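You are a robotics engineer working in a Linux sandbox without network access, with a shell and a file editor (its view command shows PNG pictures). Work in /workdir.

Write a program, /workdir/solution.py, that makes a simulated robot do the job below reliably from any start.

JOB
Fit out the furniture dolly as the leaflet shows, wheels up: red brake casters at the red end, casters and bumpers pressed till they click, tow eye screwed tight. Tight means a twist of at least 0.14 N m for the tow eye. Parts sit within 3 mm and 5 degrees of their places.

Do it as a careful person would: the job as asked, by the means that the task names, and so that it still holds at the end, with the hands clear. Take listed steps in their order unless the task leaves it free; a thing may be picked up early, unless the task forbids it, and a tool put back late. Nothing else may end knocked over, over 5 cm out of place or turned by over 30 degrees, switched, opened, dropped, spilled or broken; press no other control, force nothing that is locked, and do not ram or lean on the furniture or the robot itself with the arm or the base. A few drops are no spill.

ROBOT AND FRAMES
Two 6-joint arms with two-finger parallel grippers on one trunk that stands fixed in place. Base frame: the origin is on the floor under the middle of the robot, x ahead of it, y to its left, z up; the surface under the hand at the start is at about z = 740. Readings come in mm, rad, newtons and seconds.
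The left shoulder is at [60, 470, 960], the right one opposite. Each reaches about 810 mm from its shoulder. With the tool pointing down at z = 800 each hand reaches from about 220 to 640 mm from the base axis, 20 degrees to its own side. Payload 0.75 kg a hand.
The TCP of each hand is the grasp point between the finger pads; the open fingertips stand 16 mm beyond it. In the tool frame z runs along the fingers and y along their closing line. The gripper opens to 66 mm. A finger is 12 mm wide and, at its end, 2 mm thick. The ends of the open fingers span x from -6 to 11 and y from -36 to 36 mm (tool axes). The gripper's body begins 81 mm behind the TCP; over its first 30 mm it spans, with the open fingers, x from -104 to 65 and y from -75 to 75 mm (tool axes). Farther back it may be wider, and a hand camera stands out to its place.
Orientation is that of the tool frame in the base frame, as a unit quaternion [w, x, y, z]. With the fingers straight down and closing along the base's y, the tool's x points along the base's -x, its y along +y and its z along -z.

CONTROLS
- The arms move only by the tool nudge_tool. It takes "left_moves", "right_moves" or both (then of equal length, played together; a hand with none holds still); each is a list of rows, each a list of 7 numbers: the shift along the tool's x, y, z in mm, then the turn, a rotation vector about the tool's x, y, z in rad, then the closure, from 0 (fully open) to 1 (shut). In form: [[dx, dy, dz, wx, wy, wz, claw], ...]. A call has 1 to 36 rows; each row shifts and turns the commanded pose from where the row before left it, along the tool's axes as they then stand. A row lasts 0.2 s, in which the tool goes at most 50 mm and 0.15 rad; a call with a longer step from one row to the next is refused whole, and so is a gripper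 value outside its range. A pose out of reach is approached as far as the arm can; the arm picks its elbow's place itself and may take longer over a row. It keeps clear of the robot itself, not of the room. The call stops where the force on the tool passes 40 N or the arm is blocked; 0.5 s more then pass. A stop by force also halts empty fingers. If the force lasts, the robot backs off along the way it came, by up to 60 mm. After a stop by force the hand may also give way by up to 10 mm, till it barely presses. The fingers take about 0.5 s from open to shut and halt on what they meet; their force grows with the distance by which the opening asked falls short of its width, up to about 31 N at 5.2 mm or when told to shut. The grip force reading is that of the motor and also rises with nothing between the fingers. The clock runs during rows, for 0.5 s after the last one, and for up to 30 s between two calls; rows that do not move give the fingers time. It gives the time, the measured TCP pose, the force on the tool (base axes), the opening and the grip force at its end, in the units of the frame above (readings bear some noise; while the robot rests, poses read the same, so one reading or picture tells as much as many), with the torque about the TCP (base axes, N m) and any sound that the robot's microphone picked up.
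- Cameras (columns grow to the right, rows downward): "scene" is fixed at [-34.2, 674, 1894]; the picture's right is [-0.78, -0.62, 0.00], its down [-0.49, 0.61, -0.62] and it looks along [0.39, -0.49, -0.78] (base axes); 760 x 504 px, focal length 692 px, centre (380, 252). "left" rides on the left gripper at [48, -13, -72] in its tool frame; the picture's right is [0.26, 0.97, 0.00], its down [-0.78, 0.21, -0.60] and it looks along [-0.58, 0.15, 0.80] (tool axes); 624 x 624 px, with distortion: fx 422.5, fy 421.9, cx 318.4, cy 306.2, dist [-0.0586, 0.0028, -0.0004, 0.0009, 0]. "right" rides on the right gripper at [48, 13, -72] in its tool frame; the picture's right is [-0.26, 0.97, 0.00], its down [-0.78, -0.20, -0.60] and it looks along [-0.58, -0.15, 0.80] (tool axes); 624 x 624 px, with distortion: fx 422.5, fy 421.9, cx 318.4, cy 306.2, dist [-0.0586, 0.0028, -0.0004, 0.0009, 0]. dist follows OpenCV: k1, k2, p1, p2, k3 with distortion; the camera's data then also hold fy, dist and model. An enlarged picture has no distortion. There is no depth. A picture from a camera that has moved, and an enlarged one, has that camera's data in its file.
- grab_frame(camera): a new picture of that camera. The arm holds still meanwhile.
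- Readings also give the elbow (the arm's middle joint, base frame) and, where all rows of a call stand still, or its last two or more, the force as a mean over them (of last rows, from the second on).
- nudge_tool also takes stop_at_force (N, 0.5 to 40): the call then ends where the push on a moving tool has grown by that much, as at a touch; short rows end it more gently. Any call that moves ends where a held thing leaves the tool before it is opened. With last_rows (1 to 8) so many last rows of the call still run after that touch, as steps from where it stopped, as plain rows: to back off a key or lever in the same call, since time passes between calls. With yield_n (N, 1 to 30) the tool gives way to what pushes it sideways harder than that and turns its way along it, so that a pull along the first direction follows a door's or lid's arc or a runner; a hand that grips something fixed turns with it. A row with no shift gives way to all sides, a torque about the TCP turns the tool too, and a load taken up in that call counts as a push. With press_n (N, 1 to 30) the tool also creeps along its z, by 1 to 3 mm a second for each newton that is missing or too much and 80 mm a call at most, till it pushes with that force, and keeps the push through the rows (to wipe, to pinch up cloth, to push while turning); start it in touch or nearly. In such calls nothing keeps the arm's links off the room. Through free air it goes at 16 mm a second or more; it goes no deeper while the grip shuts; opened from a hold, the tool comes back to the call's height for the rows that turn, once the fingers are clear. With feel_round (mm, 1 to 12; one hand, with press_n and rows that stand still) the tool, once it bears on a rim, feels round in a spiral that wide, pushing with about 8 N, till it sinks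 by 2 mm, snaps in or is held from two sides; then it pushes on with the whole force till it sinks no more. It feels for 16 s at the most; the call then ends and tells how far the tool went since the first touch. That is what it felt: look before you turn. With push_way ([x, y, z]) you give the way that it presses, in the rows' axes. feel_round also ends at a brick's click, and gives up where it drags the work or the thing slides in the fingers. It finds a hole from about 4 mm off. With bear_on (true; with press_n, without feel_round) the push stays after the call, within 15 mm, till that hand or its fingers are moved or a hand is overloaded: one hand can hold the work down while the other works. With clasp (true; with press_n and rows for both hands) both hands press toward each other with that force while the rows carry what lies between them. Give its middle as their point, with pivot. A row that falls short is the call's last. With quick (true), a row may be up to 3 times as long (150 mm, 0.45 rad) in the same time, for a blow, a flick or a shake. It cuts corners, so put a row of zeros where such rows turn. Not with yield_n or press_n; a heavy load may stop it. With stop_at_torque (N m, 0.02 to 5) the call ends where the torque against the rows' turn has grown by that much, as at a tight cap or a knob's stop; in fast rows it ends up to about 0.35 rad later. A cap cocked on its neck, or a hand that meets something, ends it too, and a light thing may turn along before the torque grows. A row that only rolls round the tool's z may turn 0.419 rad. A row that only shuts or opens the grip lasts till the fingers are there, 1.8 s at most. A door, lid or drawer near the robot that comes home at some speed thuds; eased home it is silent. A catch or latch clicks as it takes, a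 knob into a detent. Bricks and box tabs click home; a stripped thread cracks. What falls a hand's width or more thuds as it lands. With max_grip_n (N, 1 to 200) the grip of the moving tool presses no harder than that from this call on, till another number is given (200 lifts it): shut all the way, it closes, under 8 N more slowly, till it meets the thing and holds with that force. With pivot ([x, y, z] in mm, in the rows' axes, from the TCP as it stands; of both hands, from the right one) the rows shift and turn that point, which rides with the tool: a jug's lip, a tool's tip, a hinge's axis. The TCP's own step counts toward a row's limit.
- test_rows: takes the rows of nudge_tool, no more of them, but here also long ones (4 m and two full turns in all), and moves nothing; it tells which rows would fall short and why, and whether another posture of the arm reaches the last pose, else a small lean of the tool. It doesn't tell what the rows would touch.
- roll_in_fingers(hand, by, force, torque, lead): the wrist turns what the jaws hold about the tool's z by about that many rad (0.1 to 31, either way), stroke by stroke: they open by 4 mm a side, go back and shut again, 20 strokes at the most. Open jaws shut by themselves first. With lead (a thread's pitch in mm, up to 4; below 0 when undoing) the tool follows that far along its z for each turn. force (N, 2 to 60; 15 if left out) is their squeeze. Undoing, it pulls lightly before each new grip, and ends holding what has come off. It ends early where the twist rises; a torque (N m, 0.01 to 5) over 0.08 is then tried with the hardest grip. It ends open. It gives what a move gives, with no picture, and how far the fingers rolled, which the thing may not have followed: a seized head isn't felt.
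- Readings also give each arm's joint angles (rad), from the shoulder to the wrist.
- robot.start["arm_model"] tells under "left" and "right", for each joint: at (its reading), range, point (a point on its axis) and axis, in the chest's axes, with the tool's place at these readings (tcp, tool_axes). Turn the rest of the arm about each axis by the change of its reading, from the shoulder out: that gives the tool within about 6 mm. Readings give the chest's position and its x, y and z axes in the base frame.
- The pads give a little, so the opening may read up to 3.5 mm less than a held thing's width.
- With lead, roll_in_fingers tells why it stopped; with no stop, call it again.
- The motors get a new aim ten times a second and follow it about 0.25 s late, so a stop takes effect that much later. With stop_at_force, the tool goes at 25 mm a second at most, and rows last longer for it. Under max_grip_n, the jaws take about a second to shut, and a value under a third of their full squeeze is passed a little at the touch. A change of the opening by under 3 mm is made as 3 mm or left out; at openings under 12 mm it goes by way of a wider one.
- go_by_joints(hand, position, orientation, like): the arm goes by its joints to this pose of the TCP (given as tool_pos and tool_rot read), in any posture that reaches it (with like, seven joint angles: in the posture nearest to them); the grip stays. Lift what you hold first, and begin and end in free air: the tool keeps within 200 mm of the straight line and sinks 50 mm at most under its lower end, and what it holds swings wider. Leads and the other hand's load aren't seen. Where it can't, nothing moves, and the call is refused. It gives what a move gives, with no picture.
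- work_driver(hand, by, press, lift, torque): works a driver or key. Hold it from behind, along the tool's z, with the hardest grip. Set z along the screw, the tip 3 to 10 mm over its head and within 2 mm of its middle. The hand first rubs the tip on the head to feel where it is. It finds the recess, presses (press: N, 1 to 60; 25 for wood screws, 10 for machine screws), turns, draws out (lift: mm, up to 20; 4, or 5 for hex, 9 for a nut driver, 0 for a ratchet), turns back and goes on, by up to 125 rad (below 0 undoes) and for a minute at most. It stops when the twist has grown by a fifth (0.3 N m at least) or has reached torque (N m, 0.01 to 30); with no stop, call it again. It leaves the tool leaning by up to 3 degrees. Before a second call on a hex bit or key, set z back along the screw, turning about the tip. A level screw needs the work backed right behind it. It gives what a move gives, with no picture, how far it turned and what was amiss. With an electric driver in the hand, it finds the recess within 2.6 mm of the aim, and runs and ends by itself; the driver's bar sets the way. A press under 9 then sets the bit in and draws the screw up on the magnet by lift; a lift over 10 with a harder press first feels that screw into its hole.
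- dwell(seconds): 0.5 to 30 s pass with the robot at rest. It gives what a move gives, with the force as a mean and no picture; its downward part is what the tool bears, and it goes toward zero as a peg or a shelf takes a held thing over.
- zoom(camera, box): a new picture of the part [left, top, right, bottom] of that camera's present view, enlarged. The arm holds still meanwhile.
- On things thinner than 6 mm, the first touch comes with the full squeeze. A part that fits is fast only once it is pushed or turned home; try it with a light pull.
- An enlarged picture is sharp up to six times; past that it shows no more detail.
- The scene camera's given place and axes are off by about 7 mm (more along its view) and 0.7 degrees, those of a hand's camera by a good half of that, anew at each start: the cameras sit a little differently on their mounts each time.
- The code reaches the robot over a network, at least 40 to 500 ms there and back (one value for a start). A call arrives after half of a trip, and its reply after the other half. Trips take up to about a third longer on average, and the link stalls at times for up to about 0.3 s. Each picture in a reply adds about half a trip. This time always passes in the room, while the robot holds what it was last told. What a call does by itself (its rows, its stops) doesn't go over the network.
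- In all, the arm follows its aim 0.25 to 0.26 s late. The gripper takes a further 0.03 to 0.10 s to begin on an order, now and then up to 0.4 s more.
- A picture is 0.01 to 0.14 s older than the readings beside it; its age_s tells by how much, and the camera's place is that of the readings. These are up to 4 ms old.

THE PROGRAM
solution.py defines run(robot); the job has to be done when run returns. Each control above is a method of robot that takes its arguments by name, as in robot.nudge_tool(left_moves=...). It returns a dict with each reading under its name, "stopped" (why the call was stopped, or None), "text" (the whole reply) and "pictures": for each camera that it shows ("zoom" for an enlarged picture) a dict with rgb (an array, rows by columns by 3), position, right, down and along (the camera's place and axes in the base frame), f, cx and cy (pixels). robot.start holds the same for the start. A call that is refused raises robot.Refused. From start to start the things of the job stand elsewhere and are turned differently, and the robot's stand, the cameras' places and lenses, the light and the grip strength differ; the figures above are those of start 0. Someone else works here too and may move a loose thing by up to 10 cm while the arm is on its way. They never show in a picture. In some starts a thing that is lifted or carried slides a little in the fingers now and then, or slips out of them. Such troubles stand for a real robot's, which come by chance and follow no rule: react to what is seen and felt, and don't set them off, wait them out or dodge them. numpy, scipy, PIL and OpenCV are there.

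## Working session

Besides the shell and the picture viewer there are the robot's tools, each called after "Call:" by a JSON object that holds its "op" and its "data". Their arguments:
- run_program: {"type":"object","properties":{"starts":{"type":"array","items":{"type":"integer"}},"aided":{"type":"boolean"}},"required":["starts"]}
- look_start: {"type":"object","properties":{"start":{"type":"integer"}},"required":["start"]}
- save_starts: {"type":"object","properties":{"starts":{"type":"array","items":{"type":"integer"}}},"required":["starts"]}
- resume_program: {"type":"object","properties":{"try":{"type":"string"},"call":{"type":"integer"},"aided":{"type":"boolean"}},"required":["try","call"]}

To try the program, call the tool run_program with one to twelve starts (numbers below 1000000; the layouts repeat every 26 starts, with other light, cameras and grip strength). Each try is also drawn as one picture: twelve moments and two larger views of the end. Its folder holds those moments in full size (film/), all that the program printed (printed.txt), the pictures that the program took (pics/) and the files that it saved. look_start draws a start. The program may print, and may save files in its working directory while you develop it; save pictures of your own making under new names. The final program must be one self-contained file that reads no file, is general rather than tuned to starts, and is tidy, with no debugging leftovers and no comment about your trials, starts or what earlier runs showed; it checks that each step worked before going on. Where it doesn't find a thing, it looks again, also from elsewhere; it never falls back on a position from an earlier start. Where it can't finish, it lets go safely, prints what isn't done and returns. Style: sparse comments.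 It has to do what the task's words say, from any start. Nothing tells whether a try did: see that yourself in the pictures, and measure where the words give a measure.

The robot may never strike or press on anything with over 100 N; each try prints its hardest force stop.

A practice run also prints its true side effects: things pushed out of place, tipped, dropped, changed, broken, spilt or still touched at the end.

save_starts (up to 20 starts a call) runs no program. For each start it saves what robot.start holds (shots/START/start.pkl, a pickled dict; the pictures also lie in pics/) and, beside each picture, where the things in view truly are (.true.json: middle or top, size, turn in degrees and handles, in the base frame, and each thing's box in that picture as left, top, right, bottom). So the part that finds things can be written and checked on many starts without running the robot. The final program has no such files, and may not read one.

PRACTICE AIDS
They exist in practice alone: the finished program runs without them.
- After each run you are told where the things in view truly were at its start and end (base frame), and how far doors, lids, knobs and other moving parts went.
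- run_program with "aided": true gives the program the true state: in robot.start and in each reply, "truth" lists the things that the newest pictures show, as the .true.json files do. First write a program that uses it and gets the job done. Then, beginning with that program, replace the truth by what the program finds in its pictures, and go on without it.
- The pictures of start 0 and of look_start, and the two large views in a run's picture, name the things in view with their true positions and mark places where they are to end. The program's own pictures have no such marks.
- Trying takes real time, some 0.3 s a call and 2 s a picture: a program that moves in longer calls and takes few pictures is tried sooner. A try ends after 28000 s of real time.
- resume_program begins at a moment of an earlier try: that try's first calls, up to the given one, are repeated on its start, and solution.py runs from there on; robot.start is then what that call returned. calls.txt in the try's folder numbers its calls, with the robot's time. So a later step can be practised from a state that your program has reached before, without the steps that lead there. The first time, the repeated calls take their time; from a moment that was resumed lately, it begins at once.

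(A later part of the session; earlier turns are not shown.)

```bash
cd /workdir && ls && wc -l src/*.py
```

```text
__pycache__
exp
pics
runs
shots
solution.py
src
start0
tools
   159 src/a_geom.py
   258 src/b_model.py
    87 src/c_parts.py
   167 src/d_arm.py
   203 src/e_body.py
   202 src/f_search.py
   236 src/g_world.py
   356 src/h_plan.py
   303 src/i_eyes.py
   379 src/j_hands.py
   158 src/k_job.py
  2508 total
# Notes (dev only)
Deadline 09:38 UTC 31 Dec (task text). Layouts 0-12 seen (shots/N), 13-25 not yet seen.
```

```bash
cd /workdir && cat src/a_*.py src/c_*.py src/d_*.py
```

```text
import contextlib
import functools
import itertools
import math

import cv2
import numpy as np
from scipy import ndimage
from scipy.spatial import ConvexHull
from scipy.spatial.transform import Rotation

HANDS = ("left", "right")
TABLE = 740.0
EX, EY, EZ = np.eye(3)
DEG = math.pi / 180


# ---------------------------------------------------------------- geometry

def vec(*values):
    return np.array(values, float)


def norm(v):
    return float(np.linalg.norm(v))


def unit(v):
    v = np.asarray(v, float)
    return v / np.maximum(np.linalg.norm(v, axis=-1, keepdims=True), 1e-12)


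def wrap(angle):
    return (angle + math.pi) % (2 * math.pi) - math.pi


def turn(v):
    return cv2.Rodrigues(np.asarray(v, float).reshape(3, 1))[0]


def turns(axis, angles):
    K, angles = np.cross(np.eye(3), axis), np.asarray(angles)[..., None, None]
    return np.eye(3) + np.sin(angles) * K + (1 - np.cos(angles)) * (K @ K)


def rotvec(R):
    return Rotation.from_matrix(R).as_rotvec()


def heading(v):
    return math.atan2(v[1], v[0])


def swing(a, b):
    """The shortest rotation that takes direction a to direction b."""
    axis = np.cross(a, b)
    return turn(unit(axis) * math.atan2(norm(axis), np.dot(a, b)))


def tilt_of(R):
    """The angle between a pose's z and straight up."""
    return np.arccos(np.clip(R[..., 2, 2], -1, 1))


class Pose:
    def __init__(self, p=(0, 0, 0), R=None):
        self.p = np.array(p, float)
        self.R = np.eye(3) if R is None else np.array(R, float)

    def __matmul__(self, other):
        if isinstance(other, Pose):
            return Pose(self.p + self.R @ other.p, self.R @ other.R)
        return np.asarray(other, float) @ self.R.T + self.p

    def inv(self):
        return Pose(-self.R.T @ self.p, self.R.T)

    def moved(self, shift):
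        return Pose(self.p + shift, self.R)

    def turned(self, R, about=None):
        about = self.p if about is None else about
        return Pose(about + R @ (self.p - about), R @ self.R)

    def toward(self, other, share):
        step = turn(rotvec(other.R @ self.R.T) * share)
        return Pose(self.p + share * (other.p - self.p), step @ self.R)

    @property
    def yaw(self):
        return heading(self.R[:, 0])


def flat(x, y, yaw=0.0, z=TABLE):
    return Pose((x, y, z), turn(EZ * yaw))


class Picture:
    """A camera picture with its lens and the camera's pose as given."""

    def __init__(self, data):
        self.rgb = np.asarray(data["rgb"])[..., :3].astype(np.float32)
        u, _, v = np.linalg.svd(np.array([data["right"], data["down"], data["along"]], float).T)
        self.given = Pose(data["position"], u @ v)
        self.pose = self.given
        self.f = vec(data["f"], data.get("fy", data["f"]))
        self.centre = vec(data["cx"], data["cy"]) - 0.5
        self.dist = np.array(data.get("dist", np.zeros(5)), float)
        self.size = vec(self.rgb.shape[1], self.rgb.shape[0])
        self.hidden = np.zeros(self.rgb.shape[:2], bool)
        self.blurs = {}

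    def pixels(self, points):
        """Pixels of points given in the camera's own axes."""
        depth = np.maximum(points[..., 2], 1.0)
        x, y = np.clip(points[..., 0] / depth, -2, 2), np.clip(points[..., 1] / depth, -2, 2)
        r = np.minimum(x * x + y * y, 2.5)
        k1, k2, p1, p2, k3 = self.dist
        gain = 1 + r * (k1 + r * (k2 + r * k3))
        xy = np.stack([x * gain + 2 * p1 * x * y + p2 * (r + 2 * x * x),
                       y * gain + 2 * p2 * x * y + p1 * (r + 2 * y * y)], -1)
        return xy * self.f + self.centre

    def project(self, points):
        return self.pixels(self.pose.inv() @ points)

    def rays(self, pixels):
        """Directions of pixels in the camera's own axes."""
        want = np.asarray(pixels, float)
        ray = np.concatenate([(want - self.centre) / self.f, np.ones(want.shape[:-1] + (1,))], -1)
        for _ in range(4 if self.dist.any() else 0):
            ray[..., :2] += (want - self.pixels(ray)) / self.f
        return ray

    def on_level(self, pixels, z):
        ray = self.rays(pixels) @ self.pose.R.T
        return self.pose.p + ray * ((z - self.pose.p[2]) / np.minimum(ray[..., 2:], -1e-3))

    def shows(self, pixels, margin=3):
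        inside = np.all((pixels >= margin) & (pixels <= self.size - 1 - margin), -1)
        at = np.clip(np.rint(pixels), 0, self.size - 1).astype(int)
        return inside & ~self.hidden[at[..., 1], at[..., 0]]

    def blurred(self, sigma):
        if sigma not in self.blurs:
            self.blurs[sigma] = cv2.GaussianBlur(self.rgb, (0, 0), sigma)
        return self.blurs[sigma]

    def colours(self, pixels, sigma=0.7):
        return sample(self.blurred(sigma), pixels)


def sample(image, pixels):
    at = np.asarray(pixels, np.float32)
    count = at.size // 2
    grid = np.zeros((-(-max(count, 1) // 512) * 512, 2), np.float32)
    grid[:count] = at.reshape(-1, 2)
    out = cv2.remap(image, grid.reshape(-1, 512, 2), None, cv2.INTER_LINEAR, borderMode=cv2.BORDER_REPLICATE)
    return out.reshape((-1,) + image.shape[2:])[:count].reshape(at.shape[:-1] + image.shape[2:])


# ---------------------------------------------------------------- the things, in their own axes (mm)

RAIL_TOP, BAR_TOP, BLOCK_TOP = 41.0, 22.0, 34.0
FLANGE, SHANK, STEM, EYE_SHANK, RING = 10.0, 28.0, 30.0, 11.0, 22.0
SOCKETS = [vec(x, y, RAIL_TOP) for x in (-125, 125) for y in (-82.5, 82.5)]
INSERT = vec(0, -82.5, RAIL_TOP)
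PIN_X, PIN_Y, PIN_HEIGHT = 152.3, 24.0, 17.0
AXLE = vec(14, 0, 43)


def frame_shape():
    solids = [disc(8, "brass", INSERT, used=False), disc(4.15, "hole", INSERT, thick=0.12)]
    for side in (-1, 1):
        solids += [box((-160, 160), (55 * side, 110 * side), (BAR_TOP, RAIL_TOP), "wood"),
                   box((90 * side, 160 * side), (-110, 110), (2, BAR_TOP), "red" if side > 0 else "wood"),
                   box((91 * side, 159 * side), (-109, 109), (0, 2), "void", used=False),
                   box((147.5, 159), (56.5 * side, 108.5 * side), (RAIL_TOP, RAIL_TOP + 0.06), "red")]
        for end in (-1, 1):
            solids += [disc(4, "screw", (101 * end, y * side, RAIL_TOP), thick=0.5) for y in (65.5, 99.5)]
            solids.append(lathe([(3, 0), (3, PIN_HEIGHT - 4), (1.5, PIN_HEIGHT)], "steel",
                                (PIN_X * end, PIN_Y * side, BAR_TOP), sides=12, used=False))
    return solids + [disc(9.25, "hole", socket) for socket in SOCKETS]


def bushing_shape():
    return [lathe([(14, 0), (14, FLANGE)], "white"), disc(7, "bore", (0, 0, FLANGE)),
            lathe([(6.5, -SHANK), (9, 3.5 - SHANK), (9, 0)], "white")]


def bumper_shape():
    return [box((-17, 17), (-40, 40), (0, 25.8), "black"), box((-12.2, 12.2), (-12.2, 12.2), (25.8, 26), "yellow"),
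            *[disc(3.9, "void", (0, y, 25.8)) for y in (-PIN_Y, PIN_Y)]]


def caster_shape(paint):
    tread = [(22.5, -9), (24.25, -8.25), (25, -6.5), (25, 6.5), (24.25, 8.25), (22.5, 9)]
    plate = [(-13.8, 12), (13.6, 12)] + [(AXLE[0] + 7.7 * math.cos(a), AXLE[2] + 7.7 * math.sin(a))
                                         for a in np.arange(5) * math.pi / 4]
    solids = [lathe(tread, paint, AXLE, EY), lathe([(15, -9.2), (15, 9.2)], "hub", AXLE, EY),
              lathe([(14, 0), (16, 2), (16, 10), (14, 12)], "steel"),
              lathe([(3.2, -STEM), (5, 6 - STEM), (5, 0)], "steel", sides=16)]
    solids += [Solid([(x, side * y, z) for x, z in plate for y in (10.8, 12.8)], "steel") for side in (-1, 1)]
    return solids + [box((12, 40), (-10.5, 10.5), (11.7, 15.5), "red")] * (paint == "red")


def eye_shape():
    ring = [[((13.9 + 3.9 * math.cos(b)) * math.cos(a), 3.9 * math.sin(b), RING + (13.9 + 3.9 * math.cos(b)) * math.sin(a))
             for b in np.arange(12) * math.pi / 6] for a in np.arange(15) * math.pi / 7]
    return [lathe([(9.8, 0), (9.8, 2.9)], "steel"), disc(9.8, "screw", (0, 0, 2.9)),
            lathe([(3, -EYE_SHANK), (4, 1 - EYE_SHANK), (4, 0)], "steel", sides=16),
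            *[Solid(a + b, "steel") for a, b in zip(ring, ring[1:])]]


def block_shape(half, holes, radius):
    return [box((-half[0], half[0]), (-half[1], half[1]), (0, BLOCK_TOP), "block"),
            *[disc(radius, "hole", hole) for hole in holes]]


def finger_shapes(opening):
    wedge = [(8.4, -0.07, 16), (-1.6, -0.07, 16), (8.3, 1.85, 16), (-1.6, 1.85, 16),
             (22.7, 7.2, -36), (-19.9, 4.9, -36), (18.9, 24.25, -36), (-19.9, 24.25, -36)]
    return [Solid([(x, side * (opening / 2 + y), z) for x, y, z in wedge], "finger") for side in (-1, 1)]


def carriage_shapes(opening):
    steps = [(5, -36), (27, -36), (-5, -55), (42, -70), (-5, -81), (42, -81)]
    return [Solid([(x, side * (opening / 2 + y), z) for x in (-24, 24) for y, z in steps], "finger") for side in (-1, 1)]


PALM = [box((-30, 30), (-62, 62), (-111, -81), "finger"), box((-104, -50), (-21, 21), (-140, -88), "finger"),
        box((30, 65), (-28, 28), (-100, -66), "finger"), box((-35, 35), (-35, 35), (-215, -111), "finger")]


def hand_shapes(opening):
    return finger_shapes(opening) + carriage_shapes(opening) + PALM


BUSHING_HOLES = [vec(x, y, BLOCK_TOP) for x in (-30, 30) for y in (-55, 0)]
EYE_HOLE = vec(0, 55, BLOCK_TOP)
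CASTER_HOLES = [vec(x, y, BLOCK_TOP) for x in (-35, 35) for y in (-40, 40)]
SHAPES = {"frame": frame_shape(), "bushing": bushing_shape(), "bumper": bumper_shape(), "eye": eye_shape(),
          "plain caster": caster_shape("grey"), "brake caster": caster_shape("red"),
          "bushing block": block_shape((55, 80), BUSHING_HOLES, 9.8),
          "caster block": block_shape((60, 70), CASTER_HOLES, 6.2),
          "tray": [box((-64, 64), (-49, 49), (0, 28), "tray")]}


# ---------------------------------------------------------------- one arm

JOINTS = [0, 1, 3, 4, 5, 6]
OPENING = 66.0
STIFFNESS = vec(70, 220, 250, 50, 60, 10)           # N m per rad
LAG_RISING = vec(-3, -15, -9, -3, -6, -4) / 1000    # reading less aim, of a joint that has just moved that way
LAG_FALLING = vec(3, 28, 7, 4, 5, 5) / 1000
SLACK = vec(1, 2, 2, 2, 2, 4) / 1000                # smaller moves of a joint are not tried
LONGEST = 600.0                                     # from the shoulder to the wrist


def stretch_cost(span):
    return (np.maximum(span - 555, 0) / 30) ** 2


class Arm:
    """Kinematics and readings of one arm. Poses are true ones, by the calibration, unless called read."""

    def __init__(self, name, start):
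        model, self.name = start["arm_model"][name], name
        self.limits = np.array(model["range"])[JOINTS]
        self.points = np.array(model["point"])[JOINTS] + start["chest position"]
        self.axes, self.rest = unit(np.array(model["axis"])[JOINTS]), np.array(model["at"])[JOINTS]
        self.end = Pose(np.add(model["tcp"], start["chest position"]), Rotation.from_matrix(np.array(model["tool_axes"]).T).as_matrix())
        self.points, self.axes, self.end = self.chain(np.zeros(6))
        self.rest = np.zeros(6)
        self.shoulder = self.points[1]
        self.signs = np.sign(self.axes[:, 1] + self.axes[:, 2])
        upper = self.points[2] - self.shoulder
        self.upper, self.crook = norm(upper), math.atan2(upper[0], upper[2])
        self.fore, self.hand = norm(self.points[4] - self.points[2]), norm(self.end.p - self.points[4])
        self.errors = np.zeros(15)   # joint offsets, shift of the stand, shift and turn of the camera
        self.claw = 0.0
        self.read(start)
        self.aim, self.push = self.q - (LAG_RISING + LAG_FALLING) / 2, np.zeros(6)
        self.given_mount = self.read_pose.inv() @ Picture(start["pictures"][name]).given

    def chain(self, q):
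        moved, points, axes = Pose(), [], []
        for point, axis, angle in zip(self.points, self.axes, q - self.rest):
            points.append(moved @ point)
            axes.append(moved.R @ axis)
            moved = moved @ Pose().turned(turn(axis * angle), point)
        return np.array(points), np.array(axes), moved @ self.end

    def forward(self, q):
        return self.chain(q)[2]

    def jacobian(self, q, point=None):
        points, axes, tool = self.chain(q)
        return np.vstack([np.cross(axes, (tool.p if point is None else point) - points).T, axes.T])

    def tool_at(self, q, errors=None):
        errors = self.errors if errors is None else errors
        return self.forward(q + errors[:6]).moved(errors[6:9])

    def mount(self, errors=None):
        errors = self.errors if errors is None else errors
        return self.given_mount @ Pose(errors[9:12], turn(errors[12:]))

    @property
    def tool(self):
        return self.tool_at(self.q)

    def shapes(self, q, opening):
        """The hand and the long links, roughly, as (solids, pose) pairs."""
        points, axes, tool = self.chain(q + self.errors[:6])
        scene = [(hand_shapes(opening), tool.moved(self.errors[6:9]))]
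        for a, b in ((points[1], points[2]), (points[2], points[4])):
            way = unit(b - a)
            link = box((-45, norm(b - a) + 30), (-52, 52), (-45, 45), "finger")
            scene.append(([link], Pose(a, np.stack([way, axes[1], np.cross(way, axes[1])], 1))))
        return scene

    def angles(self, R, p):
        """Joint readings, elbow up, for tool poses, and how far each wrist lies from the shoulder."""
        x, y, z = np.moveaxis(p - self.hand * R[..., 2] - self.shoulder - self.errors[6:9], -1, 0)
        span, azimuth = np.sqrt(x * x + y * y + z * z), np.arctan2(y, x)
        reached = np.minimum(span, self.upper + self.fore - 1.5)
        bend = np.arccos(np.clip((reached ** 2 - self.upper ** 2 - self.fore ** 2) / (2 * self.upper * self.fore), -1, 1))
        lean = np.arctan2(np.hypot(x, y), z) - np.arctan2(self.fore * np.sin(bend), self.upper + self.fore * np.cos(bend))
        rest = np.swapaxes(turns(EZ, azimuth) @ turns(EY, lean + bend), -1, -2) @ R
        q = np.stack([azimuth, lean - self.crook, bend + self.crook, np.arctan2(rest[..., 1, 2], rest[..., 0, 2]),
                      np.arccos(np.clip(rest[..., 2, 2], -1, 1)), np.arctan2(rest[..., 2, 1], -rest[..., 2, 0])], -1)
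        return q * self.signs - self.errors[:6], span

    def solve(self, pose):
        """Joint readings for a pose, or for the nearest that the arm gets to it."""
        return np.clip(self.angles(pose.R, pose.p)[0], self.limits[:, 0] + 0.03, self.limits[:, 1] - 0.03)

    def strain(self, R, p):
        """How awkward tool poses are for the arm; infinite beyond its reach."""
        q, span = self.angles(R, p)
        room = np.minimum(q - self.limits[:, 0], self.limits[:, 1] - q).min(-1)
        cost = stretch_cost(span) + (np.maximum(25 * DEG - q[..., 4], 0) / (12 * DEG)) ** 2
        cost += (q[..., 3] / (100 * DEG)) ** 4 + (np.maximum(0.45 - room, 0) * 3) ** 2
        return np.where((span > 190) & (span < LONGEST) & (room > 0.1) & (q[..., 4] > 10 * DEG), cost, np.inf)

    def read(self, reply):
        w, x, y, z = reply[self.name + "_tool_rot"]
        self.q = np.array(reply[self.name + "_joint angles"])[JOINTS]
        self.settle_on(Pose(reply[self.name + "_tool_pos"], Rotation.from_quat([x, y, z, w]).as_matrix()))
        self.opening = reply[self.name + "_grip_width"]
        self.force = np.array(reply.get(self.name + "_mean force", reply[self.name + "_contact_force"]))
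        self.torque = np.array(reply[self.name + "_torque"])

    def settle_on(self, read_pose):
        """Sharpen the rounded joint readings with a reading of the tool's pose."""
        weights = vec(1, 1, 1, 200, 200, 200)
        J = self.jacobian(self.q) * weights[:, None]
        miss = gap(read_pose, self.forward(self.q)) * weights
        self.q = self.q + np.linalg.solve(J.T @ J + 400 * np.eye(6), J.T @ miss)
        self.read_pose = read_pose

    def line(self, q_from, q_to):
        """Joint readings along a straight line of the TCP, a row apart."""
        a, b = self.tool_at(q_from), self.tool_at(q_to)
        sweep = np.abs(q_to - q_from)
        steps = math.ceil(max(norm(b.p - a.p) / 28, norm(rotvec(b.R @ a.R.T)) / 0.13, sweep.max() / 0.16, 1))
        path = []
        for share in np.arange(1, steps) / steps:
            blend = q_from + share * (q_to - q_from)
            path.append(self.solve(Pose(a.p + share * (b.p - a.p), self.tool_at(blend).R)))
        return path + [q_to]

    def rows(self, path, force=None, point=None):
        """Rows that lead the soft joints along a path of readings and then push with a force at a point."""
        aims, at = [self.aim + self.push], self.q
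        self.run = np.zeros(6)
        self.push = np.zeros(6) if force is None else self.jacobian(self.q, point)[:3].T @ force / 1000 / STIFFNESS
        for q in path:
            step = np.where(np.abs(q - at) > SLACK, q - at, 0)
            self.aim = np.where(step != 0, q - np.where(step > 0, LAG_RISING, LAG_FALLING), self.aim)
            self.run = step + self.run * (self.run * step >= 0)
            at = at + step
            aims.append(self.aim + self.push)
        poses, rows = [self.forward(q) for q in aims], []
        for a, b in zip(poses, poses[1:]):
            parts = math.ceil(max(norm(b.p - a.p) / 48, norm(rotvec(a.R.T @ b.R)) / 0.145, 1))
            for k in range(parts):
                step = a.toward(b, k / parts).inv() @ a.toward(b, (k + 1) / parts)
                rows.append([*map(float, step.p), *map(float, rotvec(step.R)), float(self.claw)])
        return rows

    def twist(self, angle):
        """A row that turns the aim about the tool's z, whether or not the tool has followed so far."""
        self.aim[5] += angle * self.signs[5]
        return [[0.0] * 5 + [angle, float(self.claw)]]

    @property
    def roll(self):
        return self.q[5] * self.signs[5]

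    def rolled(self, angle):
        """Joint readings, a row apart, for a turn about the tool's z."""
        return [self.q + np.eye(6)[5] * self.signs[5] * part for part in np.linspace(0, angle, 1 + math.ceil(abs(angle) / 0.14))[1:]]

    def rested_freely(self):
        """After a move through free air the readings tell where the aim lies."""
        lag = np.clip(self.q - self.aim, LAG_RISING, LAG_FALLING)
        edge = np.where(self.run > 0, LAG_RISING, LAG_FALLING)
        self.aim = self.q - np.where(np.abs(self.run) > 3 * SLACK, 0.6 * edge + 0.4 * lag, lag)

    def still(self, count):
        return [[0.0] * 6 + [float(self.claw)]] * count
```

```bash
cd /workdir && cat src/e_*.py
```

```text
# ---------------------------------------------------------------- both arms, the cameras and their calibration

def downward(yaw, tilt=0.0):
    """Fingers down with the camera looking along `yaw`; a tilt swings the fingers that way too."""
    return turn(EZ * yaw) @ turn(-EY * tilt) @ np.diag([-1.0, 1.0, -1.0])


def outline_mask(picture, scene, margin):
    mask = np.zeros(picture.hidden.shape, np.uint8)
    for solids, pose in scene:
        for solid in solids:
            ends = picture.pose.inv() @ pose @ solid.ends
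            seen = (ends[:, :1] + np.linspace(0, 1, 9)[:, None] * (ends[:, 1:] - ends[:, :1])).reshape(-1, 3)
            seen = seen[np.all(np.abs(seen[:, :2]) < 1.5 * seen[:, 2:], 1)]
            if len(seen) > 2:
                cv2.fillConvexPoly(mask, cv2.convexHull(np.rint(picture.pixels(seen)).astype(np.int32)), 1)
    return cv2.dilate(mask, np.ones((2 * margin + 1,) * 2, np.uint8)) > 0


def colour_cast(picture):
    """Gains that make the picture's plain grey surfaces grey."""
    rgb = picture.rgb[::4, ::4].reshape(-1, 3)
    rgb = rgb[(rgb.min(1) > 60) & (rgb.max(1) < 245)]
    gains = np.ones(3)
    for width in (0.3, 0.15, 0.08):
        tint = rgb * gains / (rgb * gains).mean(1, keepdims=True)
        plain = np.ptp(tint, axis=1) < width
        if plain.sum() > 300:
            gains /= np.median(tint[plain], 0)
    return gains.astype(np.float32)


class Trouble(Exception):
    """A step did not go as it should."""


class Body:
    ARM_DOUBT = np.r_[vec(0.8, 1, 1.2, 2.5, 2.5, 2.5) * DEG, [6] * 3, 3, 3, 7, [0.3 * DEG] * 3]
    SCENE_DOUBT = np.r_[5, 5, 9, [0.5 * DEG] * 3]
    FRAME_DOUBT = vec(60, 60, 15 * DEG)
    SLOTS = {"left": slice(0, 15), "right": slice(15, 30), "scene": slice(30, 36), "frame": slice(36, 39)}

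    def __init__(self, robot):
        self.robot = robot
        self.arms = {name: Arm(name, robot.start) for name in HANDS}
        self.state = np.zeros(39)
        self.cov = np.diag(np.r_[self.ARM_DOUBT, self.ARM_DOUBT, self.SCENE_DOUBT, self.FRAME_DOUBT] ** 2)
        for name, arm in self.arms.items():
            arm.errors = self.state[self.SLOTS[name]]
        self.first_pictures = robot.start["pictures"]
        self.gains = {name: colour_cast(Picture(data)) for name, data in self.first_pictures.items()}
        self.clicks = 0

    @property
    def frame(self):
        return flat(*self.state[self.SLOTS["frame"]])

    def reset_frame(self, pose, shift, spin):
        slot = self.SLOTS["frame"]
        self.state[slot] = (*pose.p[:2], pose.yaw)
        self.cov[slot], self.cov[:, slot] = 0, 0
        self.cov[slot, slot] = np.diag(vec(shift, shift, spin * DEG) ** 2)

    def doubt_frame(self, shift, spin):
        slot = self.SLOTS["frame"]
        self.cov[slot, slot] += np.diag(vec(shift, shift, spin * DEG) ** 2)

    def doubt_arm(self, arm, shift):
        """The readings are off by a little more or less in each posture."""
        slot = np.arange(len(self.state))[self.SLOTS[arm.name]][6:9]
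        self.cov[slot, slot] += shift ** 2

    def call(self, control, **arguments):
        reply = getattr(self.robot, control)(**arguments)
        if "left_tool_pos" in reply:
            for arm in self.arms.values():
                arm.read(reply)
        self.clicks += "snap" in str(reply.get("heard"))
        return reply

    def play(self, moves, **options):
        """Play rows for one arm or both; gives the reason if they were stopped."""
        count = max(map(len, moves.values()))
        for first in range(0, count, 36):
            rows = {arm.name + "_moves": (rows + arm.still(count - len(rows)))[first:first + 36] for arm, rows in moves.items()}
            stopped = self.call("nudge_tool", **rows, **options)["stopped"]
            if stopped:
                for arm in moves:
                    arm.aim, arm.push, arm.run = arm.q.copy(), np.zeros(6), np.zeros(6)
                return stopped

    def follow(self, routes):
        """Lead arms in straight lines through poses, pausing at the corners."""
        moves = {}
        for arm, poses in routes.items():
            path = [arm.q]
            for pose in poses:
                line = arm.line(path[-1], arm.solve(pose))
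                path += line + line[-1:]
            moves[arm] = arm.rows(path[1:])
        stopped = self.play(moves)
        if stopped:
            raise Trouble(stopped)
        for arm in routes:
            arm.rested_freely()

    def trim(self, arm, pose, point=(0, 0, 12), sideways=0.8, upright=1.5, tries=4):
        """Work off what is left between the tool and a pose nearby, as seen at a point that rides with the tool."""
        for attempt in range(tries + 1):
            at = arm.tool @ point
            miss = np.r_[pose @ point - at, gap(pose, arm.tool)[3:]]
            if norm(miss[:2]) < sideways and abs(miss[2]) < upright and norm(miss[3:]) < 1.2 * DEG:
                return True
            if attempt < tries:
                weights = vec(1, 1, 0.8 / upright, 35, 35, 35)
                J = arm.jacobian(arm.q, at) * weights[:, None]
                options = []
                for used in ([0, 1, 2, 3, 4, 5], [0, 2, 3, 4, 5], [0, 3, 4, 5], [3, 4, 5]):
                    step = np.zeros(6)
                    step[used] = np.linalg.solve(J[:, used].T @ J[:, used] + 30 * np.eye(len(used)), J[:, used].T @ (miss * weights))
                    options.append((norm(J @ step - miss * weights) ** 2 + 0.35 * len(used), step))
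                self.play({arm: arm.rows([arm.q + min(options, key=lambda option: option[0])[1]]) + arm.still(1)})
                arm.rested_freely()
        return False

    def grip(self, opening, *arms):
        """Take the push off and set the fingers; an opening of 0 grips."""
        moves = {}
        for arm in arms:
            moves[arm] = arm.rows([arm.q] * 3) if arm.push.any() else []
            arm.claw = max(1 - opening / OPENING, 0)
            moves[arm] += arm.still(3)
        self.play(moves)

    def camera_pose(self, picture, state):
        errors = state[self.SLOTS[picture.camera]]
        if picture.camera == "scene":
            return picture.given @ Pose(errors[:3], turn(errors[3:]))
        arm = self.arms[picture.camera]
        return arm.tool_at(picture.q, errors) @ arm.mount(errors)

    def develop(self, camera, data):
        picture = Picture(data)
        picture.camera = camera
        picture.rgb *= self.gains[camera]
        if camera != "scene":
            picture.q, picture.opening = self.arms[camera].q, self.arms[camera].opening
        picture.postures = {name: (arm.q, arm.opening) for name, arm in self.arms.items()}
        self.aim(picture)
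        return picture

    def aim(self, picture):
        """Give a picture its camera's pose by the present calibration."""
        picture.pose = self.camera_pose(picture, self.state)
        if picture.camera != "scene":
            picture.tool = picture.pose @ self.arms[picture.camera].mount().inv()
            hand = finger_shapes(picture.opening) + carriage_shapes(picture.opening + 10)
            picture.hidden = outline_mask(picture, [(hand, picture.tool)], 4)
        else:
            picture.hidden = np.zeros_like(picture.hidden)
        for name, (q, opening) in picture.postures.items():
            if name != picture.camera:
                picture.hidden |= outline_mask(picture, self.arms[name].shapes(q, opening), 3)

    def photo(self, camera, box=None):
        if box is None:
            return self.develop(camera, self.call("grab_frame", camera=camera)["pictures"][camera])
        return self.develop(camera, self.call("zoom", camera=camera, box=[int(v) for v in box])["pictures"]["zoom"])

    def learn(self, picture, fit, placed, noise):
        """Kalman update from a fit of something whose pose follows from the state."""
        def miss(state):
            return gap(picture.pose @ self.camera_pose(picture, state).inv() @ placed(state), fit.pose)

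        information = np.linalg.solve(4 * np.eye(6) + fit.information @ noise, fit.information)
        before, state = self.state.copy(), self.state.copy()
        for _ in range(2):
            left = miss(state)
            H = np.stack([(miss(state + 1e-5 * e) - left) / 1e-5 for e in np.eye(len(state))], 1)
            gain = self.cov @ H.T @ np.linalg.solve(np.eye(6) + information @ H @ self.cov @ H.T, information)
            innovation = H @ (state - before) - left
            state = before + gain @ innovation
        surprise = innovation @ np.linalg.solve(np.eye(6) + information @ H @ self.cov @ H.T, information) @ innovation
        return state, self.cov - gain @ H @ self.cov, surprise

    def accept(self, state, cov):
        self.state[:], self.cov = state, (cov + cov.T) / 2

    def calibrate_mount(self, picture):
        """Find how the camera sits on its mount from the open fingers that it sees."""
        arm, slot = self.arms[picture.camera], self.SLOTS[picture.camera]
        picture.rgb = np.maximum(picture.rgb, 0.45 * np.percentile(picture.rgb, 85))
        picture.hidden[:] = False
        picture.hidden[440:] = True
        cov = about(spread((4, 4, 8), 0.3, axes=picture.pose.R), picture.tool.p - picture.pose.p)
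        guesses = [picture.tool.moved(picture.pose.R[:, 2] * depth) for depth in range(-20, 21, 5)]
        fit = locate(picture, finger_shapes(picture.opening), guesses, cov, 66, tries=4)
        if fit.score > 0.4:
            self.accept(*self.learn(picture, fit, lambda state: arm.tool_at(picture.q, state[slot]), spread(0.3, 1.0))[:2])
        self.aim(picture)
        return fit
```

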